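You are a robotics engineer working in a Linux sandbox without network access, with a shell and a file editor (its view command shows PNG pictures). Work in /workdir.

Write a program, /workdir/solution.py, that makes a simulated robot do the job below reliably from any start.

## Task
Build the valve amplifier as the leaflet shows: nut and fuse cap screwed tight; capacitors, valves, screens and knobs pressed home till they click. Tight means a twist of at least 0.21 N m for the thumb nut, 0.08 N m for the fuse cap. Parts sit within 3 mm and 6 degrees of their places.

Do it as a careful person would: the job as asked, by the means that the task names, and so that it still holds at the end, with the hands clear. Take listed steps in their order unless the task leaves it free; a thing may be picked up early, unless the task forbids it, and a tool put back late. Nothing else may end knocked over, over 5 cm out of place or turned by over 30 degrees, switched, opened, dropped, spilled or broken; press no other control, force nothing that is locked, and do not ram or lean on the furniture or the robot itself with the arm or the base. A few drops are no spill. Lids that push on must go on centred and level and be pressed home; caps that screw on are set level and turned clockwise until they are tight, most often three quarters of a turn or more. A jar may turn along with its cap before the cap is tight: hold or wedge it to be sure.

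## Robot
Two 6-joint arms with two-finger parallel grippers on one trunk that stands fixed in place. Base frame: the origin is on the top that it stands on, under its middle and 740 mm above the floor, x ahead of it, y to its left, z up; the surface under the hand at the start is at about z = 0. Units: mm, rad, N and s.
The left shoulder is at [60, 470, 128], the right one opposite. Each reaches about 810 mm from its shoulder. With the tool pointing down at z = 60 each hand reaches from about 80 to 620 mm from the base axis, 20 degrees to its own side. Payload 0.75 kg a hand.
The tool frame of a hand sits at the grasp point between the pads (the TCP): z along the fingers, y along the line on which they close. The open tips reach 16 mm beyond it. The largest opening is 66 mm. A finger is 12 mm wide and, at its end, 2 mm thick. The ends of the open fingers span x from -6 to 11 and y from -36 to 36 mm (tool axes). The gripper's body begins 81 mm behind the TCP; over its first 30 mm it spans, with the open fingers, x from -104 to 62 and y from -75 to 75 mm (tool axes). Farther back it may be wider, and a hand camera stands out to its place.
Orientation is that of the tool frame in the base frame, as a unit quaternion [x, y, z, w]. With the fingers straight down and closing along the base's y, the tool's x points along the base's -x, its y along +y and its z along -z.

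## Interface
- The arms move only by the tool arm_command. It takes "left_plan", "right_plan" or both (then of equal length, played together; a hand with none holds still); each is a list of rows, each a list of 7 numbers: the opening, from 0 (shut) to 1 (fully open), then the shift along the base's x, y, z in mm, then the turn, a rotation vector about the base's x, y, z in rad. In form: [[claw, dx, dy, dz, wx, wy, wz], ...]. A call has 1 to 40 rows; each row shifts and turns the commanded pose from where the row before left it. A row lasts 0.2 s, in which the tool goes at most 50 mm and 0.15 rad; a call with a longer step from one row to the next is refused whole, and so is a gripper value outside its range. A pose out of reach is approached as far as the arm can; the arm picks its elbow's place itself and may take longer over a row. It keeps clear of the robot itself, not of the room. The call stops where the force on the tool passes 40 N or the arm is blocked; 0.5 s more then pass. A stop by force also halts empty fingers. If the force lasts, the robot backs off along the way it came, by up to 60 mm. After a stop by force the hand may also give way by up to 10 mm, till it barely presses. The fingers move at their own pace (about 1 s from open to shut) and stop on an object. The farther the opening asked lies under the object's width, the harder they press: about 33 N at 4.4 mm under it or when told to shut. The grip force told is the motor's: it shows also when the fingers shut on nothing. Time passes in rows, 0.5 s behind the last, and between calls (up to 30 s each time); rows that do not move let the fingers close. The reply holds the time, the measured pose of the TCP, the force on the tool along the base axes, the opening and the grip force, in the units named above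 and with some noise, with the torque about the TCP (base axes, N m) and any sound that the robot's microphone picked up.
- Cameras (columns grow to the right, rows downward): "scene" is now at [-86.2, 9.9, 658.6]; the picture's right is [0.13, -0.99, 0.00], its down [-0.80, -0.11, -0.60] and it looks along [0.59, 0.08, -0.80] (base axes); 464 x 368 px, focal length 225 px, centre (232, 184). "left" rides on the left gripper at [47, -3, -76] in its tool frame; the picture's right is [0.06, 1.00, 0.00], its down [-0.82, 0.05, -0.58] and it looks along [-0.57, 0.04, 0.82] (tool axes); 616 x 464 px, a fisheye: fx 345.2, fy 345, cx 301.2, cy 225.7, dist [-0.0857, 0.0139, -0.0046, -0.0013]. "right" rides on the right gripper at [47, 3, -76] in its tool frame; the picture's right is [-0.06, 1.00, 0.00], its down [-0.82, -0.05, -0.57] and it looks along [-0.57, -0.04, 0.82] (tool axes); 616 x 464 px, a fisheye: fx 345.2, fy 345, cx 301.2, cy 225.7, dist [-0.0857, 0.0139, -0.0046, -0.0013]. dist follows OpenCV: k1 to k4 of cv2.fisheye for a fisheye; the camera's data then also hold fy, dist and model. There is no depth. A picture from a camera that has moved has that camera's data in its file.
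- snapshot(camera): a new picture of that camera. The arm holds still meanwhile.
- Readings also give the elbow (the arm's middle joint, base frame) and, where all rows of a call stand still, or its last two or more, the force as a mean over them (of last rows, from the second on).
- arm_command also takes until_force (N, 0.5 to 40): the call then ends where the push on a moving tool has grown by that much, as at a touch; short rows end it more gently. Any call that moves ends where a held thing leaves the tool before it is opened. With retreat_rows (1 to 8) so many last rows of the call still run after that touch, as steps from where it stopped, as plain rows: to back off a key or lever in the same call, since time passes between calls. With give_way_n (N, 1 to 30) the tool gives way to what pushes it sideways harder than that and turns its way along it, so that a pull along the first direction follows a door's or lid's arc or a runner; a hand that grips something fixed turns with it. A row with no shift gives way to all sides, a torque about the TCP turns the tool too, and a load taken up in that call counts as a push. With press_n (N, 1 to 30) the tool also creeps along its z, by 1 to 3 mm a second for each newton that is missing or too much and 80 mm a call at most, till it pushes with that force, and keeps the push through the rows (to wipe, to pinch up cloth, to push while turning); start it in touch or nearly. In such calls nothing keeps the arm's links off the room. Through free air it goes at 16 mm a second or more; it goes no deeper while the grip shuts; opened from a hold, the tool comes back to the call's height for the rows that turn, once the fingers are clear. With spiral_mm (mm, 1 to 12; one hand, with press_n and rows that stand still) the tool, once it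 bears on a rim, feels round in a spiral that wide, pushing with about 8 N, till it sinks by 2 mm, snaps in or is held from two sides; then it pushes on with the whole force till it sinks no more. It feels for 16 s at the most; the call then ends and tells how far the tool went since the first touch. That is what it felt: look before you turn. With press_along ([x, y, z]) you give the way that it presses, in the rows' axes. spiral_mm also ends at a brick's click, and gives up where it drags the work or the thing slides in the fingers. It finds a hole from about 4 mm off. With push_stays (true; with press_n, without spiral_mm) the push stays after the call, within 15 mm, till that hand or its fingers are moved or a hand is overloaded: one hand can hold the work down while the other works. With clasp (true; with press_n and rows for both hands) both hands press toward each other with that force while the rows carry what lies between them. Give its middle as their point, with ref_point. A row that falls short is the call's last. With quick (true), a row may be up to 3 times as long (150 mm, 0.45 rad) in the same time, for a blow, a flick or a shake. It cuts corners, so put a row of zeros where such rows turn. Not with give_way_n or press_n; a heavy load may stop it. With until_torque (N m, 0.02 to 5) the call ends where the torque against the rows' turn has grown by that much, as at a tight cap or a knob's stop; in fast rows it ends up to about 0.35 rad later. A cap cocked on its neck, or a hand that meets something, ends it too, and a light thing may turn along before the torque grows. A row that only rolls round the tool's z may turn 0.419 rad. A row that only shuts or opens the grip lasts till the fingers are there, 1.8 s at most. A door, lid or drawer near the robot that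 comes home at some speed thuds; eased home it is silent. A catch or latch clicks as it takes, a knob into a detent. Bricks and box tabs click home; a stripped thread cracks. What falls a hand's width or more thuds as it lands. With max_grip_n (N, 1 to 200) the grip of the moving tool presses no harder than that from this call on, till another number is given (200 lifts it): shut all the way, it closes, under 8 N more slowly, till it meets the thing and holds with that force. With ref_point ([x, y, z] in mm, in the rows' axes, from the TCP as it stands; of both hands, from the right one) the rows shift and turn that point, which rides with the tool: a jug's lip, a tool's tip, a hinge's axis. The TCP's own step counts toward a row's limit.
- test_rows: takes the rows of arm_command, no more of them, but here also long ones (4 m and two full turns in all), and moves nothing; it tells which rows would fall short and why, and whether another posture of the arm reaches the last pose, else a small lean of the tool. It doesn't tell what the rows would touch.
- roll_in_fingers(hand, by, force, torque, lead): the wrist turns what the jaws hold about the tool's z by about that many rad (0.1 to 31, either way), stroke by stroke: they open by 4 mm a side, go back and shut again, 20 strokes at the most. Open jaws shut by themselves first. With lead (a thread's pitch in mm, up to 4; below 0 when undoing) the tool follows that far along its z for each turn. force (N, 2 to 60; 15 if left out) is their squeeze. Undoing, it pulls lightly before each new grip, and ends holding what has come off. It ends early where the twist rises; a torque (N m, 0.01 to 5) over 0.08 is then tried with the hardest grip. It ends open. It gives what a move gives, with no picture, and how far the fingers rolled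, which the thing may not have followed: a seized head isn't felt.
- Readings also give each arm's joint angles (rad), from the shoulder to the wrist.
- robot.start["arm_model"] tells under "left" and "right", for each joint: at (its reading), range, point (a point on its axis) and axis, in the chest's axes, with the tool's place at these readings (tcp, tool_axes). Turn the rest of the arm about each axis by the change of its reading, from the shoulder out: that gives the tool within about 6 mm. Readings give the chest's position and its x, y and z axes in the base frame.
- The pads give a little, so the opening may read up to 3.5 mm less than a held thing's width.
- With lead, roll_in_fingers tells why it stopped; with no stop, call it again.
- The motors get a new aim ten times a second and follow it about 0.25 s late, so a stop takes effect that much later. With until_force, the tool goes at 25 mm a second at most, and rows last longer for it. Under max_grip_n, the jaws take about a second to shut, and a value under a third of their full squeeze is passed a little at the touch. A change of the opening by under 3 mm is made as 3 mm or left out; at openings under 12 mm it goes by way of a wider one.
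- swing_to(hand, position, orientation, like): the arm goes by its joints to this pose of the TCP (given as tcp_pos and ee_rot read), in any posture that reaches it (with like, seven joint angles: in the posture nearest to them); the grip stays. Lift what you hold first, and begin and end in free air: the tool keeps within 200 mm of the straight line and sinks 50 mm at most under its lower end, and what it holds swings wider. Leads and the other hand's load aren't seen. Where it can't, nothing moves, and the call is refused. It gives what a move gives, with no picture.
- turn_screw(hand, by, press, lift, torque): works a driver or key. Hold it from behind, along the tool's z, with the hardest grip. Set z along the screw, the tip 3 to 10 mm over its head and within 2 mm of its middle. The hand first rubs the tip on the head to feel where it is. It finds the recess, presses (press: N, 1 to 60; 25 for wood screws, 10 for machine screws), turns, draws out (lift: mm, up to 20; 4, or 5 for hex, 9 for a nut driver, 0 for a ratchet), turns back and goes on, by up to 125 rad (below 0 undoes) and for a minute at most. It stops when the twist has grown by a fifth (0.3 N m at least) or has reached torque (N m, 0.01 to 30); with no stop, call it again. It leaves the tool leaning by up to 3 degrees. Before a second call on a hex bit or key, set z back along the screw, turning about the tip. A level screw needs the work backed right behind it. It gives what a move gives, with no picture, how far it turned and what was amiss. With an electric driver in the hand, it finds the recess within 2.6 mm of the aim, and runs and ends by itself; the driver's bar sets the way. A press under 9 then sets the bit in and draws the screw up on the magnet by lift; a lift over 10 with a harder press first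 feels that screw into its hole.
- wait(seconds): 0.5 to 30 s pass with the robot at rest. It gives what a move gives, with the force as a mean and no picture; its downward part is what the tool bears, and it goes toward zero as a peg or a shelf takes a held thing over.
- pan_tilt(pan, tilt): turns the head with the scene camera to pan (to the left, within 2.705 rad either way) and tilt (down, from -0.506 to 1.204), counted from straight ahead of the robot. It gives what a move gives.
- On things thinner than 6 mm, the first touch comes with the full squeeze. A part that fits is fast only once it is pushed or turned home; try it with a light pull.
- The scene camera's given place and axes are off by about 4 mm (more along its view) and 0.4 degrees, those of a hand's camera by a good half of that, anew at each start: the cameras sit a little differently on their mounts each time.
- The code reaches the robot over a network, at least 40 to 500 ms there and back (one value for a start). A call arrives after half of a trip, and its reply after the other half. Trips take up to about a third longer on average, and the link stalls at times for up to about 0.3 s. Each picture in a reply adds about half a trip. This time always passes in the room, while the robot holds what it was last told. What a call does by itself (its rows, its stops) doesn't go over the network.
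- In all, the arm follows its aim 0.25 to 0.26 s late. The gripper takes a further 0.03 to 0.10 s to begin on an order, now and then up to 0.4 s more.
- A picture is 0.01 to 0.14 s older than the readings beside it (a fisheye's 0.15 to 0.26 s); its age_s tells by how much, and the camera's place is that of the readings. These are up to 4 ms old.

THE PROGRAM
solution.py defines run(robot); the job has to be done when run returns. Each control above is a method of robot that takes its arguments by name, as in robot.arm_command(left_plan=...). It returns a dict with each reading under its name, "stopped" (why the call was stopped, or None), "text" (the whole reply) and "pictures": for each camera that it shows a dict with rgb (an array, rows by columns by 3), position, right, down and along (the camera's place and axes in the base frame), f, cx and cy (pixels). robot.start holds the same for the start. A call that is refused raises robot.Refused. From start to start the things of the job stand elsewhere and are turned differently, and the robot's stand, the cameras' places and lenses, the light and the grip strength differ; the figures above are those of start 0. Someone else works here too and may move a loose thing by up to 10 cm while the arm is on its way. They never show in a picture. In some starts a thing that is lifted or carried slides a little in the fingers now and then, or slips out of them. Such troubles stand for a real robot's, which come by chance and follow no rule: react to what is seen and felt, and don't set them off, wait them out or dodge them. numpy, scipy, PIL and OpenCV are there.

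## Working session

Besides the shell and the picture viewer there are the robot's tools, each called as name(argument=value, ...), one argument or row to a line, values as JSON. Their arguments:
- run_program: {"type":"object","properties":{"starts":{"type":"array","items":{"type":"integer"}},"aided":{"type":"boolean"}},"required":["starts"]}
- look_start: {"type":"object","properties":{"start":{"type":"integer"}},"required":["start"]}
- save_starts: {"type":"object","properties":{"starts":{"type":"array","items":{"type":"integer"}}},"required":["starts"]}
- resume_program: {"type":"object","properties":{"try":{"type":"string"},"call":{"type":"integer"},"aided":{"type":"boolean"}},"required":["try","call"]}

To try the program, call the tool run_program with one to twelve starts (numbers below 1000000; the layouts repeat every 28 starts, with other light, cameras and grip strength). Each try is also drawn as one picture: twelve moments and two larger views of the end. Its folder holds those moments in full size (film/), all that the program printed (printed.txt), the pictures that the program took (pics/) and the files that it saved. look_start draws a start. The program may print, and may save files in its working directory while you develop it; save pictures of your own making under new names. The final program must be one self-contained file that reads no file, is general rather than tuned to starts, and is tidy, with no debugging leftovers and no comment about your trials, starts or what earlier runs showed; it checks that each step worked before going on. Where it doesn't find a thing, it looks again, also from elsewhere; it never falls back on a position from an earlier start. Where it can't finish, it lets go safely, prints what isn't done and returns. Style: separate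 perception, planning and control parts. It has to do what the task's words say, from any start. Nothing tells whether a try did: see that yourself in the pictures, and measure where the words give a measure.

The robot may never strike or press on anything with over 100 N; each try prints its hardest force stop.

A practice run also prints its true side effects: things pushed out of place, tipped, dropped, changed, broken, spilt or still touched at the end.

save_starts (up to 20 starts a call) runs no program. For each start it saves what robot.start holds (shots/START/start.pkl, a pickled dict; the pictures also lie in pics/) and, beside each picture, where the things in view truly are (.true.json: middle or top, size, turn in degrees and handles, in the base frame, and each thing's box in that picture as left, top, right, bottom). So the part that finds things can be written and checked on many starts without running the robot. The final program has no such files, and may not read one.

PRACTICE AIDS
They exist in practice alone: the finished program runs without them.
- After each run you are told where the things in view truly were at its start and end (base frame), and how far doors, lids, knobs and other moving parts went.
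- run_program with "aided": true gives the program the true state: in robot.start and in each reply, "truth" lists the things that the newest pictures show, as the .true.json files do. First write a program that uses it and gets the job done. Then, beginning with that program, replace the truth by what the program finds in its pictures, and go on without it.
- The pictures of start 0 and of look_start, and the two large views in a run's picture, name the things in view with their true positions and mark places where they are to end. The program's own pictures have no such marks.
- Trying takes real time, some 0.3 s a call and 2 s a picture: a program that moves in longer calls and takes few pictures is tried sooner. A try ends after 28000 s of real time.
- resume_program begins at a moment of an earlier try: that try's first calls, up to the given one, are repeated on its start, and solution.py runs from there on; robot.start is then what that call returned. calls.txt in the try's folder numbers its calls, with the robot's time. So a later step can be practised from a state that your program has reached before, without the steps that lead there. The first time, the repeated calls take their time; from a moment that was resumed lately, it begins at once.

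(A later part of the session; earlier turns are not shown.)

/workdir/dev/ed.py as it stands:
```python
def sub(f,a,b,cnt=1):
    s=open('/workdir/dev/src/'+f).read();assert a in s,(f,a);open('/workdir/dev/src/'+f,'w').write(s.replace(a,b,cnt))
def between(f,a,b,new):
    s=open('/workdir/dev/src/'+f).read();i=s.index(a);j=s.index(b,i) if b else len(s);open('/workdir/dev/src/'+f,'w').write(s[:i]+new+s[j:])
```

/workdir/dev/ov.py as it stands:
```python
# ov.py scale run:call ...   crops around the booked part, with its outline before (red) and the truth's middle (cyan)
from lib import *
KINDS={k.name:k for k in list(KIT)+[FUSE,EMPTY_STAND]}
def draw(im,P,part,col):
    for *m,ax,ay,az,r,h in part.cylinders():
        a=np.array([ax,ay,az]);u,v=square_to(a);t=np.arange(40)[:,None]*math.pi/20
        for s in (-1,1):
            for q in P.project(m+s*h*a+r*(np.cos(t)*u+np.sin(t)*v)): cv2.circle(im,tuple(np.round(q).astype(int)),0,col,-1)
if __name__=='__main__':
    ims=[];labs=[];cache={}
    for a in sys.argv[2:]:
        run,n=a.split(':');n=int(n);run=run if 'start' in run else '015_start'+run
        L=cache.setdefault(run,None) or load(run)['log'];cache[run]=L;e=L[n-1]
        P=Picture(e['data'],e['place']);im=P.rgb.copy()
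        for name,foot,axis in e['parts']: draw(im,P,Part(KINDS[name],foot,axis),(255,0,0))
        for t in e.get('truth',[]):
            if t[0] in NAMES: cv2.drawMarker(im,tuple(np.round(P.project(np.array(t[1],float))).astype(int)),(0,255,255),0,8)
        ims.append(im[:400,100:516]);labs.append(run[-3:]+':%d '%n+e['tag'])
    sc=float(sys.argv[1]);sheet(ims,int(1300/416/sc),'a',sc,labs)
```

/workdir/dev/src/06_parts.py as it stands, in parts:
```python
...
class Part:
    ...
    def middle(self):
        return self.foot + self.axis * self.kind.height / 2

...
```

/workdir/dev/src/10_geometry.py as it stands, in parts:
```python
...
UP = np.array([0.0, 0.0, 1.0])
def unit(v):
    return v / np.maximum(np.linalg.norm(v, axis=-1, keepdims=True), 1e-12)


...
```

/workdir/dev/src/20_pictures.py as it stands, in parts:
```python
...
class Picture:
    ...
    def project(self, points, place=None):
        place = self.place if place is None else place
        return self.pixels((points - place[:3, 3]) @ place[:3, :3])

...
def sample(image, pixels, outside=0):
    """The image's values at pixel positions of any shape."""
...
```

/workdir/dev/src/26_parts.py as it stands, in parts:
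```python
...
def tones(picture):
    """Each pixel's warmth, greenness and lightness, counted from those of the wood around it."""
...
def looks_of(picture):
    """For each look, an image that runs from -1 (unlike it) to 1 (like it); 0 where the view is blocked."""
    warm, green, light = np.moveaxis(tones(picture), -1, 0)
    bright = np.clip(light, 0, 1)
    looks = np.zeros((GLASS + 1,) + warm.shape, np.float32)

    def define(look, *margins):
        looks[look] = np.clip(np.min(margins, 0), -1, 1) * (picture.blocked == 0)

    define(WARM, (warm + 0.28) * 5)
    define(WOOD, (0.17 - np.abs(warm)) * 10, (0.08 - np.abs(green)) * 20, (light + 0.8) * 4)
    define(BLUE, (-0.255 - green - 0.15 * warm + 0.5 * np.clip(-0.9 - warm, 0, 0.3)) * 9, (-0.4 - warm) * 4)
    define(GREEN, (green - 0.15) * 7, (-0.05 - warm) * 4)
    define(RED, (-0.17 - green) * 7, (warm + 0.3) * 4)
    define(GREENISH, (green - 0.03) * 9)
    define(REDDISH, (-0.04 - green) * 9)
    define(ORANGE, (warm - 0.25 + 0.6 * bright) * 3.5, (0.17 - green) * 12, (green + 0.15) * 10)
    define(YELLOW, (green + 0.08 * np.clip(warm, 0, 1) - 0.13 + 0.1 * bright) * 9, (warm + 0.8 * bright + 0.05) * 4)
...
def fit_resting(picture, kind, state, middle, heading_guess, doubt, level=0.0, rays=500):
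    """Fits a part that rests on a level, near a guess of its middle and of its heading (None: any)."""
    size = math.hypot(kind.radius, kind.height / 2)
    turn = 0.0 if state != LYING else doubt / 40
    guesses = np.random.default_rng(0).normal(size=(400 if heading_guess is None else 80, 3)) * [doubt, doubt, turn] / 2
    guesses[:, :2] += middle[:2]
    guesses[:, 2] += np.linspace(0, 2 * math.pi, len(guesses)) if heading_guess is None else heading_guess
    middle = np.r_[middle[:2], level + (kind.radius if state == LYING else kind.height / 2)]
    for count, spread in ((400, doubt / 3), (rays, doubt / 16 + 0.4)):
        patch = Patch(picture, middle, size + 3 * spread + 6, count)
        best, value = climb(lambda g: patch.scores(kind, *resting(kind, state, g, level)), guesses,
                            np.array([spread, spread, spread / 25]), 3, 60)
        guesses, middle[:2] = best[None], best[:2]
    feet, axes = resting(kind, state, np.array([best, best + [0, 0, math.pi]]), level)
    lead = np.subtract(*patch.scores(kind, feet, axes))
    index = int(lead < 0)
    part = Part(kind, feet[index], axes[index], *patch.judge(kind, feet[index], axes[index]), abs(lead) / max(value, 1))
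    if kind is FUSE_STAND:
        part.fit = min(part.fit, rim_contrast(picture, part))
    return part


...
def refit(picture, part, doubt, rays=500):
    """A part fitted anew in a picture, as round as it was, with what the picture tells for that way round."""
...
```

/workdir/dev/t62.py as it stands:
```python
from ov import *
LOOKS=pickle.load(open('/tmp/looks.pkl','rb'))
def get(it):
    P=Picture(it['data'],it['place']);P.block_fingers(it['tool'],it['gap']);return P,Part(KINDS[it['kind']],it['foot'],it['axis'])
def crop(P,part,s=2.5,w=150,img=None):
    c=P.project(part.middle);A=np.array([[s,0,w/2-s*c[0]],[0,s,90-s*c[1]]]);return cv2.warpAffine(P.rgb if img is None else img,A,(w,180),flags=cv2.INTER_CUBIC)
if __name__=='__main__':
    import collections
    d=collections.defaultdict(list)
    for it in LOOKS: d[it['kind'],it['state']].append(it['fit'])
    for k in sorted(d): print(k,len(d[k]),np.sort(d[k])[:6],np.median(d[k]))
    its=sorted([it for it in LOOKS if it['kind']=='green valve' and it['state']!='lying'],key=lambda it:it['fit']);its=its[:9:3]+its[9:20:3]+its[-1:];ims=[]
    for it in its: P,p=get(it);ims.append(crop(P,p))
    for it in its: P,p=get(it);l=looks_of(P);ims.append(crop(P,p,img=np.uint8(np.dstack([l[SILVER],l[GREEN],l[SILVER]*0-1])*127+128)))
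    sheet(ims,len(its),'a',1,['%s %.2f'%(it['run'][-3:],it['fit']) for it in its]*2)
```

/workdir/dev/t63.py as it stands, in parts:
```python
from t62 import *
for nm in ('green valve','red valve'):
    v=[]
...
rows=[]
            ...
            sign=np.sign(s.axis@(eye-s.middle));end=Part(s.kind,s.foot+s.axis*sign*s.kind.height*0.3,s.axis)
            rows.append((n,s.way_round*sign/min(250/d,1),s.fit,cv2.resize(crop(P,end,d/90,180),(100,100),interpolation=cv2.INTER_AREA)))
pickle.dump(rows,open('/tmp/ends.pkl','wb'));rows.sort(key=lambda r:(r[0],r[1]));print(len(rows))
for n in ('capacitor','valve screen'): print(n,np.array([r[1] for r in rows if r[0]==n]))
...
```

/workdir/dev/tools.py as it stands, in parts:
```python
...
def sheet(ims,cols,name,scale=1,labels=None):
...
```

View /workdir/v/a.png

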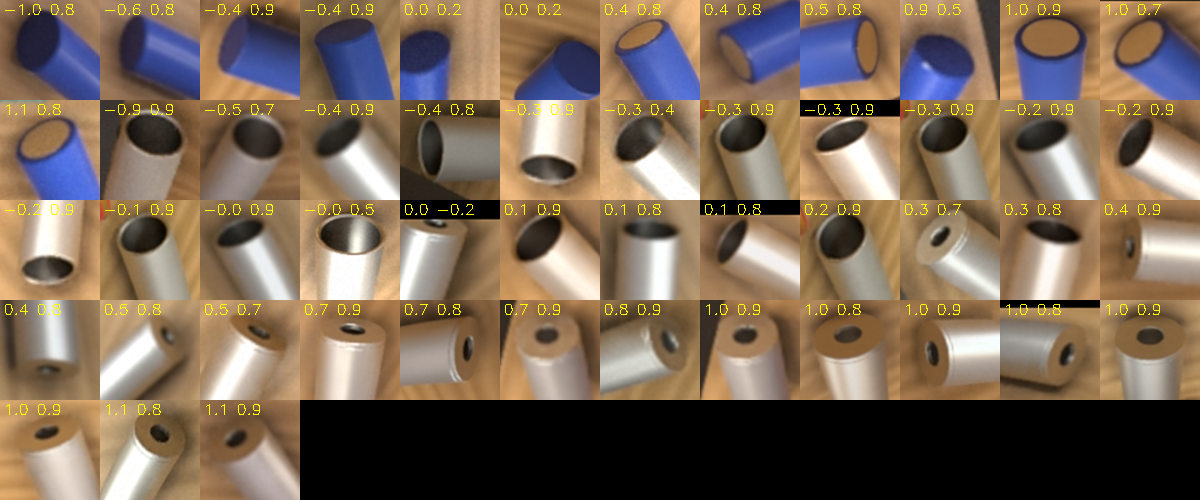

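```bash
cd /workdir/dev; export OMP_NUM_THREADS=1; python3 - <<'E'
s=open('t63.py').read()
s=s[:s.index("for nm in")]+s[s.index("rows=[]"):s.index("pickle.dump(rows")]
s=s.replace("rows.append((n,","e_=s.middle+sign*s.axis*s.kind.height/2;pts=e_+np.array([y*np.cross(UP,s.axis)+z*UP for y in (-9,-7,7,9) for z in (-3,0,3)]);tn=sample(tones(P).astype(np.float32),P.project(pts));print(n[:3],'%.2f fit %.2f fac %.2f'%(s.way_round*sign/min(250/d,1),s.fit,fac),np.median(tn,0)[[0,2]],np.percentile(tn[:,2],[15,85]));rows.append((n,")
open('t64.py','w').write(s)
E
python3 t64.py | sort -k1,1 -k2,2g | sed -E 's/ +/ /g' | paste - - 
```

```text
cap -1.00 fit 0.85 fac 0.73 [-0.94 -1.14] [-1.17 -1.1 ]	cap -0.63 fit 0.83 fac 0.47 [-0.73 -1.07] [-1.1 -1.05]
cap -0.42 fit 0.94 fac 0.43 [-1. -0.7] [-0.71 -0.68]	cap -0.40 fit 0.91 fac 0.45 [-0.75 -0.72] [-0.77 -0.69]
cap 0.00 fit 0.19 fac 0.66 [-0.03 -0.24] [-0.66 -0.03]	cap 0.00 fit 0.19 fac 0.78 [-0.01 -0.1 ] [-0.63 -0.05]
cap 0.42 fit 0.80 fac 0.46 [ 0.19 -0.26] [-0.28 -0.24]	cap 0.45 fit 0.81 fac 0.43 [-0.04 -0.26] [-0.29 -0.24]
cap 0.53 fit 0.83 fac 0.49 [ 0.19 -0.23] [-0.24 -0.21]	cap 0.88 fit 0.47 fac 0.63 [-0.02 -0.18] [-0.43 -0.04]
cap 1.00 fit 0.90 fac 0.76 [ 0.06 -0.12] [-0.15 -0.1 ]	cap 1.01 fit 0.70 fac 0.68 [ 0.12 -0.22] [-0.25 -0.17]
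cap 1.06 fit 0.84 fac 0.67 [ 0.07 -0.24] [-0.29 -0.22]	val -0.88 fit 0.93 fac 0.75 [-0.47 -1.11] [-1.31 -1. ]
val -0.53 fit 0.72 fac 0.75 [-0.38 -1.05] [-1.17 -0.93]	val -0.41 fit 0.93 fac 0.57 [-0.37 -1.13] [-1.18 -1.04]
val -0.38 fit 0.80 fac 0.48 [-0.47 -0.64] [-1. -0.44]	val -0.31 fit 0.85 fac 0.55 [-0.36 -1.18] [-1.46 -0.96]
val -0.30 fit 0.39 fac 0.69 [-0.37 -0.92] [-1.33 -0.33]	val -0.29 fit 0.89 fac 0.67 [-0.35 -1.26] [-1.51 -0.96]
val -0.28 fit 0.87 fac 0.55 [-0.37 -1.17] [-1.45 -0.95]	val -0.25 fit 0.89 fac 0.67 [-0.32 -1.14] [-1.4 -0.88]
val -0.24 fit 0.88 fac 0.61 [-0.34 -1.29] [-1.45 -1.15]	val -0.20 fit 0.85 fac 0.54 [-0.32 -1.05] [-1.21 -0.73]
val -0.18 fit 0.86 fac 0.54 [-0.33 -1.19] [-1.56 -0.81]	val -0.10 fit 0.87 fac 0.67 [-0.32 -1.12] [-1.5 -0.8]
val -0.02 fit 0.47 fac 0.76 [-0.3 -0.85] [-1.28 -0.16]	val -0.02 fit 0.89 fac 0.49 [-0.29 -1.27] [-1.35 -1.11]
val 0.00 fit -0.25 fac 0.45 [ 0.02 -0.46] [-0.57 -0.35]	val 0.06 fit 0.93 fac 0.64 [-0.25 -1.3 ] [-1.5 -1.09]
val 0.10 fit 0.82 fac 0.44 [-0.22 -1.07] [-1.29 -0.89]	val 0.11 fit 0.78 fac 0.44 [-0.24 -1.08] [-1.19 -0.97]
val 0.21 fit 0.89 fac 0.76 [-0.23 -1.29] [-1.46 -1.1 ]	val 0.25 fit 0.69 fac 0.63 [-0.23 -0.03] [-0.94 0.12]
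val 0.34 fit 0.80 fac 0.49 [-0.18 -1.44] [-1.88 -1.25]	val 0.39 fit 0.88 fac 0.43 [ 0.07 -0.36] [-0.38 -0.32]
val 0.42 fit 0.79 fac 0.44 [ 0.06 -0.32] [-0.47 -0.28]	val 0.49 fit 0.80 fac 0.46 [ 0.1 -0.33] [-0.4 -0.25]
val 0.52 fit 0.74 fac 0.46 [ 0.28 -0.49] [-0.53 -0.43]	val 0.66 fit 0.94 fac 0.54 [-0.03 -0.1 ] [-0.13 -0.06]
val 0.73 fit 0.85 fac 0.53 [ 0.01 -0.1 ] [-0.11 -0.04]	val 0.74 fit 0.88 fac 0.78 [-0.14 -0.03] [-0.08 0.02]
val 0.79 fit 0.88 fac 0.58 [-0.09 -0.23] [-0.33 -0.15]	val 0.96 fit 0.92 fac 0.77 [-0.08 0. ] [-0.03 0.01]
val 1.00 fit 0.81 fac 0.63 [ 0.06 -0.14] [-0.26 -0.11]	val 1.00 fit 0.83 fac 0.76 [ 0.18 -0.12] [-0.17 -0.08]
val 1.00 fit 0.90 fac 0.61 [ 0.07 -0.2 ] [-0.22 -0.18]	val 1.00 fit 0.94 fac 0.79 [ 0.11 -0.15] [-0.18 -0.14]
val 1.02 fit 0.88 fac 0.62 [ 0.09 -0.25] [-0.61 -0.22]	val 1.07 fit 0.83 fac 0.66 [ 0.2 -0.37] [-0.38 -0.36]
val 1.07 fit 0.86 fac 0.69 [ 0.08 -0.24] [-0.3 -0.22]	
```

```bash
cd /workdir/dev; export OMP_NUM_THREADS=1; python3 - <<'E'
from ed import *
sub('26_parts.py','define(WARM, (warm + 0.28) * 5)','define(WARM, (warm + light + 0.72) * 2.5)')
E
cat > t65.py <<'E'
from t62 import *
its=sorted([it for it in LOOKS if it['state']=='lying' and it['kind'] in('capacitor',)],key=lambda it:it['fit'])[1:8:2]+sorted([it for it in LOOKS if it['state']=='lying' and it['kind'] in('valve screen',)],key=lambda it:it['fit'])[:2]+sorted([it for it in LOOKS if it['state']=='lying' and it['kind'] in('black valve',)],key=lambda it:it['fit'])[:3:2];ims=[];b=[]
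for it in its:
    P,p=get(it);im=P.rgb.copy();draw(im,P,p,(255,0,0));draw(im,P,refit(P,p,8,2000),(0,255,0));ims.append(crop(P,p,0.9,img=im))
    l=looks_of(P)[p.kind.key];b.append(crop(P,p,0.9,img=np.uint8(l*127+128)));print(sample(tones(P).astype(np.float32),P.project(p.core))[2])
sheet(ims+b,len(its),'a',1,['%s %.2f'%(it['run'][-3:],it['fit']) for it in its]*2)
E
python3 t65.py
```

```text
[-1.37 -0.31 -0.78]
[-1.43 -0.25 -0.65]
[-1.31 -0.22 -0.39]
[-1.36 -0.25 -0.57]
[-0.46 -0.04  0.6 ]
[-0.43 -0.03  0.58]
[-0.55 -0.07 -0.33]
[ 0.06  0.07 -0.01]
```

View /workdir/v/a.png

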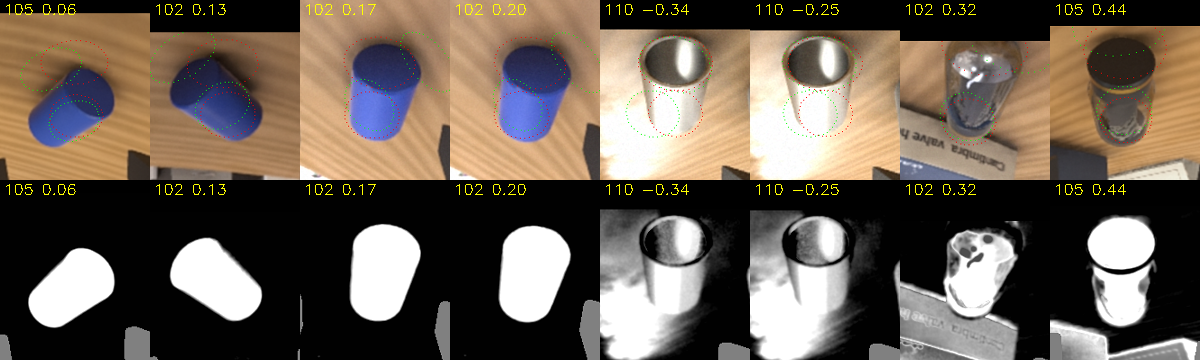

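```bash
cd /workdir/dev; export OMP_NUM_THREADS=1; python3 - <<'E'
from ed import *
sub('26_parts.py','''    guesses = np.random.default_rng(0).normal(size=(400 if heading_guess is None else 80, 3)) * [doubt, doubt, turn] / 2
    guesses[:, :2] += middle[:2]
    guesses[:, 2] += np.linspace(0, 2 * math.pi, len(guesses)) if heading_guess is None else heading_guess
''','''    headings = np.linspace(0, 2 * math.pi, 400) if heading_guess is None else heading_guess + math.pi * np.arange(120)
    guesses = np.random.default_rng(0).normal(size=(len(headings), 3)) * [doubt, doubt, turn] / 2
    guesses += np.c_[np.tile(middle[:2], (len(headings), 1)), headings]
''')
E
cat > t66.py <<'E'
from t62 import *
import collections
d=collections.defaultdict(list)
for it in LOOKS:
    if it['state']=='lying':
        P,p=get(it);s=refit(P,p,8,2000);d[it['kind']].append((s.fit,it['fit'],s.way_round,np.linalg.norm(s.middle-p.middle),math.degrees(math.acos(unit(P.eye-p.middle)[2]))))
for k,v in d.items(): a=np.array(v);print(k);print(a[np.argsort(a[:,0])[:6]].T)
E
python3 t66.py; cat t14.py | head -40
```

```text
capacitor
[[-1.05  0.11  0.47  0.57  0.73  0.74]
 [-1.    0.11  0.44  0.63  0.74  0.74]
 [ 0.    0.    0.    1.    1.    1.  ]
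 [22.72  5.88 14.43  0.93  1.13  1.11]
 [55.57 46.51 11.34 56.36 56.81 57.85]]
green valve
[[-0.13  0.46  0.51  0.54  0.54  0.58]
 [-0.16  0.44  0.47  0.54  0.55  0.6 ]
 [-0.    9.85  9.28  9.04  5.1   9.4 ]
 [12.99  0.86  1.05  4.09  2.26  2.82]
 [12.79 63.19 57.05 57.58 49.11 57.03]]
valve screen
[[-0.28  0.    0.06  0.44  0.47  0.5 ]
 [-0.25  0.72 -0.34  0.45  0.47  0.51]
 [-0.    0.   -0.    0.49  1.    1.  ]
 [19.56  0.73  4.53  3.3   5.68  3.3 ]
 [61.08 19.87 61.15 49.76 64.15 63.  ]]
red valve
[[ 0.49  0.66  0.77  0.78  0.79  0.85]
 [ 0.54  0.66  0.76  0.8   0.79  0.85]
 [ 5.01  7.    4.31  3.88  3.93  4.03]
 [ 6.05  2.    0.67  2.06  1.51  0.86]
 [50.08 51.88 16.64  6.58 11.28  7.42]]
black valve
[[ 0.35  0.37  0.47  0.47  0.59  0.68]
 [ 0.32  0.38  0.52  0.46  0.66  0.71]
 [ 1.38  1.32  3.34  3.33  2.96  2.35]
 [ 9.22  3.6   8.08  6.13 10.27  7.79]
 [60.73 49.22 58.48 58.52 59.03 57.14]]
from lib import *
import collections
for run in RUNS[int(sys.argv[1])::2]:
    D,C,room,pics=session(run);tp=true_parts(int(run.split('start')[1]));t=time.time()
    ch=take_stock(pics,room,KIT);t=time.time()-t
    cnt=collections.Counter();msg=[];errs=[];keep=[]
    for f in ch:
        cnt[f.kind]+=1;ds=[np.linalg.norm((f.middle-c)[:2]) for k,c in tp if k is f.kind]
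        if cnt[f.kind]>KIT[f.kind]: msg.append('extra %s %.2f %s'%(f.kind.name,f.fit,f.middle[:2].round()));continue
        keep.append(f)
        if ds: errs.append(min(ds))
        if (ds and min(ds)>10) or f.fit<0.42 or (f.state==LYING and f.kind not in TUBES and f.way_round<0.7): msg.append('%s fit %.2f err %.1f way %.2f'%(f.kind.name,f.fit,min(ds or [0]),f.way_round))
    msg+=['MISSING '+k.name for k,n in KIT.items() if cnt[k]<n]
    print(run,'%.0fs err %.1f/%.1f'%(t,np.mean(errs),max(errs)),'; '.join(msg),flush=True)
    pickle.dump([(f.kind.name,f.foot,f.axis,f.fit,f.way_round) for f in keep],open(f'stock_{run}.pkl','wb'))
import resource;print("MB",resource.getrusage(0).ru_maxrss//1024)
```

```bash
cd /workdir/dev; export OMP_NUM_THREADS=1; (python3 t14.py 0 > o0.txt 2>&1; python3 t14.py 1 >> o0.txt 2>&1) & grep -h -o "heard: .*" ../runs/01[1-5]*/notes.txt | cut -c1-60 | sort | uniq -c; grep -h "\] at stopped" ../runs/015*/notes.txt | sed -E 's/ +/ /g' | cut -c1-200; grep -h "touch " ../runs/015*/notes.txt | awk '{print $4, $7}' | sort -k2 -g | awk '{printf "%s:%s ", substr($1,1,1), $2}' | cut -c1-900; cat t24.py
```

```text
      3 heard: pop
     66 heard: snap
[156 359s] at stopped in row 4 (right hand): the force on the tool changed by as much as was asked; the commanded pose now lies on the row's line, as far along as the tool got [ -0.1 -1.3 -18.2] [0.2 
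T:-3.09 T:-2.71 T:-2.48 T:-2.29 T:-2.08 T:-1.95 T:-1.69 T:-1.66 T:-1.42 T:-1.37 T:-1.31 T:-1.25 T:-1.20 T:-1.04 T:-0.97 T:-0.77 T:-0.71 T:-0.51 T:-0.50 T:-0.44 T:-0.38 T:-0.33 T:-0.31 T:-0.31 T:-0.30 T:-0.27 T:-0.27 T:-0.26 T:-0.20 T:-0.16 T:-0.14 T:-0.12 T:-0.10 T:-0.08 T:-0.04 T:0.00 T:0.01 T:0.04 T:0.10 T:0.15 T:0.15 T:0.22 T:0.30 T:0.32 T:0.39 T:0.39 T:0.39 T:0.41 T:0.45 T:0.46 T:0.47 T:0.52 T:0.53 T:0.55 T:0.57 T:0.58 T:0.58 T:0.66 T:0.68 T:0.77 T:0.79 T:0.80 T:0.95 T:0.98 T:0.98 T:1.03 T:1.09 T:1.32 T:1.33 T:1.35 T:1.35 T:1.35 T:1.38 T:1.42 F:1.52 T:1.72 T:1.75 T:1.83 T:1.84 F:1.96 T:1.97 T:1.97 T:2.16 T:2.31 T:2.34 T:2.38 T:2.60 T:3.12 T:3.31 T:3.86 T:4.12 T:4.33 T:4.46 T:5.14 T:6.92 T:7.94 T:8.53 T:8.59 T:11.03 T:12.37 
from lib import *
KINDS={k.name:k for k in KIT}
def stocked(run):
    D,C,room,pics=session(run)
    room.parts=[Part(KINDS[n],f,a,fit,1,w) for n,f,a,fit,w in pickle.load(open(f'stock_{run}.pkl','rb'))]
    for P in pics: room.bare|=bare_cells(P,room.cells)
    room.update_clutter();return room,pics
if __name__=='__main__':
  for run in RUNS[int(sys.argv[1])::2]:
    room,pics=stocked(run);loose=list(room.parts);out=[];t=time.time()
    for seat in STEPS:
        tgt=seat.frame(room.calibration.chassis,seat.home)[:3,3]
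        part=min([p for p in loose if p.kind is (FUSE_STAND if seat.kind is FUSE else seat.kind)],key=lambda p:np.linalg.norm(p.middle-tgt));loose.remove(part);w=''
        for k in range(5):
            m=MovePlanner(room,part,seat).plan()
            if m is None: w+='NONE';break
            if k==0: w+='%.0f:'%m.cost
            w+='%s%d%s '%(m.side[0],m.grip.slant,'' if m.take.opening>=min(66,m.grip.width+16) else '!');room.parts.remove(part)
            if m.stop is None: room.filled.append(seat);break
            part=m.stop;room.parts.append(part)
        out.append(seat.name[-4:].replace(' ','')+' '+w.strip())
    print(run[4:],'%.0fs'%(time.time()-t),' | '.join(out),flush=True)
```

```bash
cd /workdir/dev; tail -30 o0.txt; wc -l src/*; ls
```

```text
008_start0 25s err 2.4/4.2 black valve fit 0.50 err 4.2 way 0.68
     8 src/00_head.py
    21 src/05_kit.py
   162 src/06_parts.py
   146 src/10_geometry.py
   196 src/20_pictures.py
   228 src/22_chassis.py
    25 src/24_table.py
   260 src/26_parts.py
    72 src/27_edges.py
   189 src/30_room.py
   183 src/32_moves.py
   223 src/40_hand.py
   152 src/50_scout.py
   185 src/60_handling.py
    66 src/70_build.py
  2116 total
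L7.pkl
P2.pkl
P3a.pkl
P3b.pkl
V0.pkl
V1.pkl
V2.pkl
an1.py
an2.py
an3.py
an4.py
an5.py
an6.py
an7.py
build.py
dbg.py
e1.py
e2.py
e3.py
e4.py
e5.py
e_cal.py
ed.py
exp_base.py
fing.pkl
fing.py
fit2.py
fitmodel.py
kin0.py
lib.py
mock.py
nv.sh
o0.txt
o1.txt
ov.py
scene7.pkl
sfm.py
shots.py
src
stock_008_start0.pkl
stock_008_start12.pkl
stock_008_start25.pkl
stock_009_start1.pkl
stock_009_start15.pkl
stock_009_start18.pkl
stock_009_start19.pkl
stock_009_start2.pkl
stock_009_start22.pkl
stock_009_start23.pkl
stock_009_start27.pkl
stock_009_start7.pkl
stock_009_start9.pkl
t1.py
t10.py
t11.py
t12.py
t13.py
t14.py
t15.py
t16.py
t17.py
t18.py
t19.py
t2.py
t20.py
t21.py
t22.py
t23.py
t24.py
t24_0.txt
t24_1.txt
t25.py
t26.py
t27.py
t28.py
t29.py
t3.py
t30.py
t31.py
t32.py
t33.py
t34.py
t35.py
t36.py
t37.py
t4.py
t40.py
t41.py
t42.py
t43.py
t44.py
t45.py
t46.py
t47.py
t48.py
t49.py
t5.py
t50.py
t51.py
t52.py
t53.py
t54.py
t55.py
t56.py
t57.py
t58.py
t59.py
t6.py
t60.py
t61.py
t62.py
t63.py
t64.py
t65.py
t66.py
t7.py
t8.py
t9.py
tones.pkl
tools.py
```

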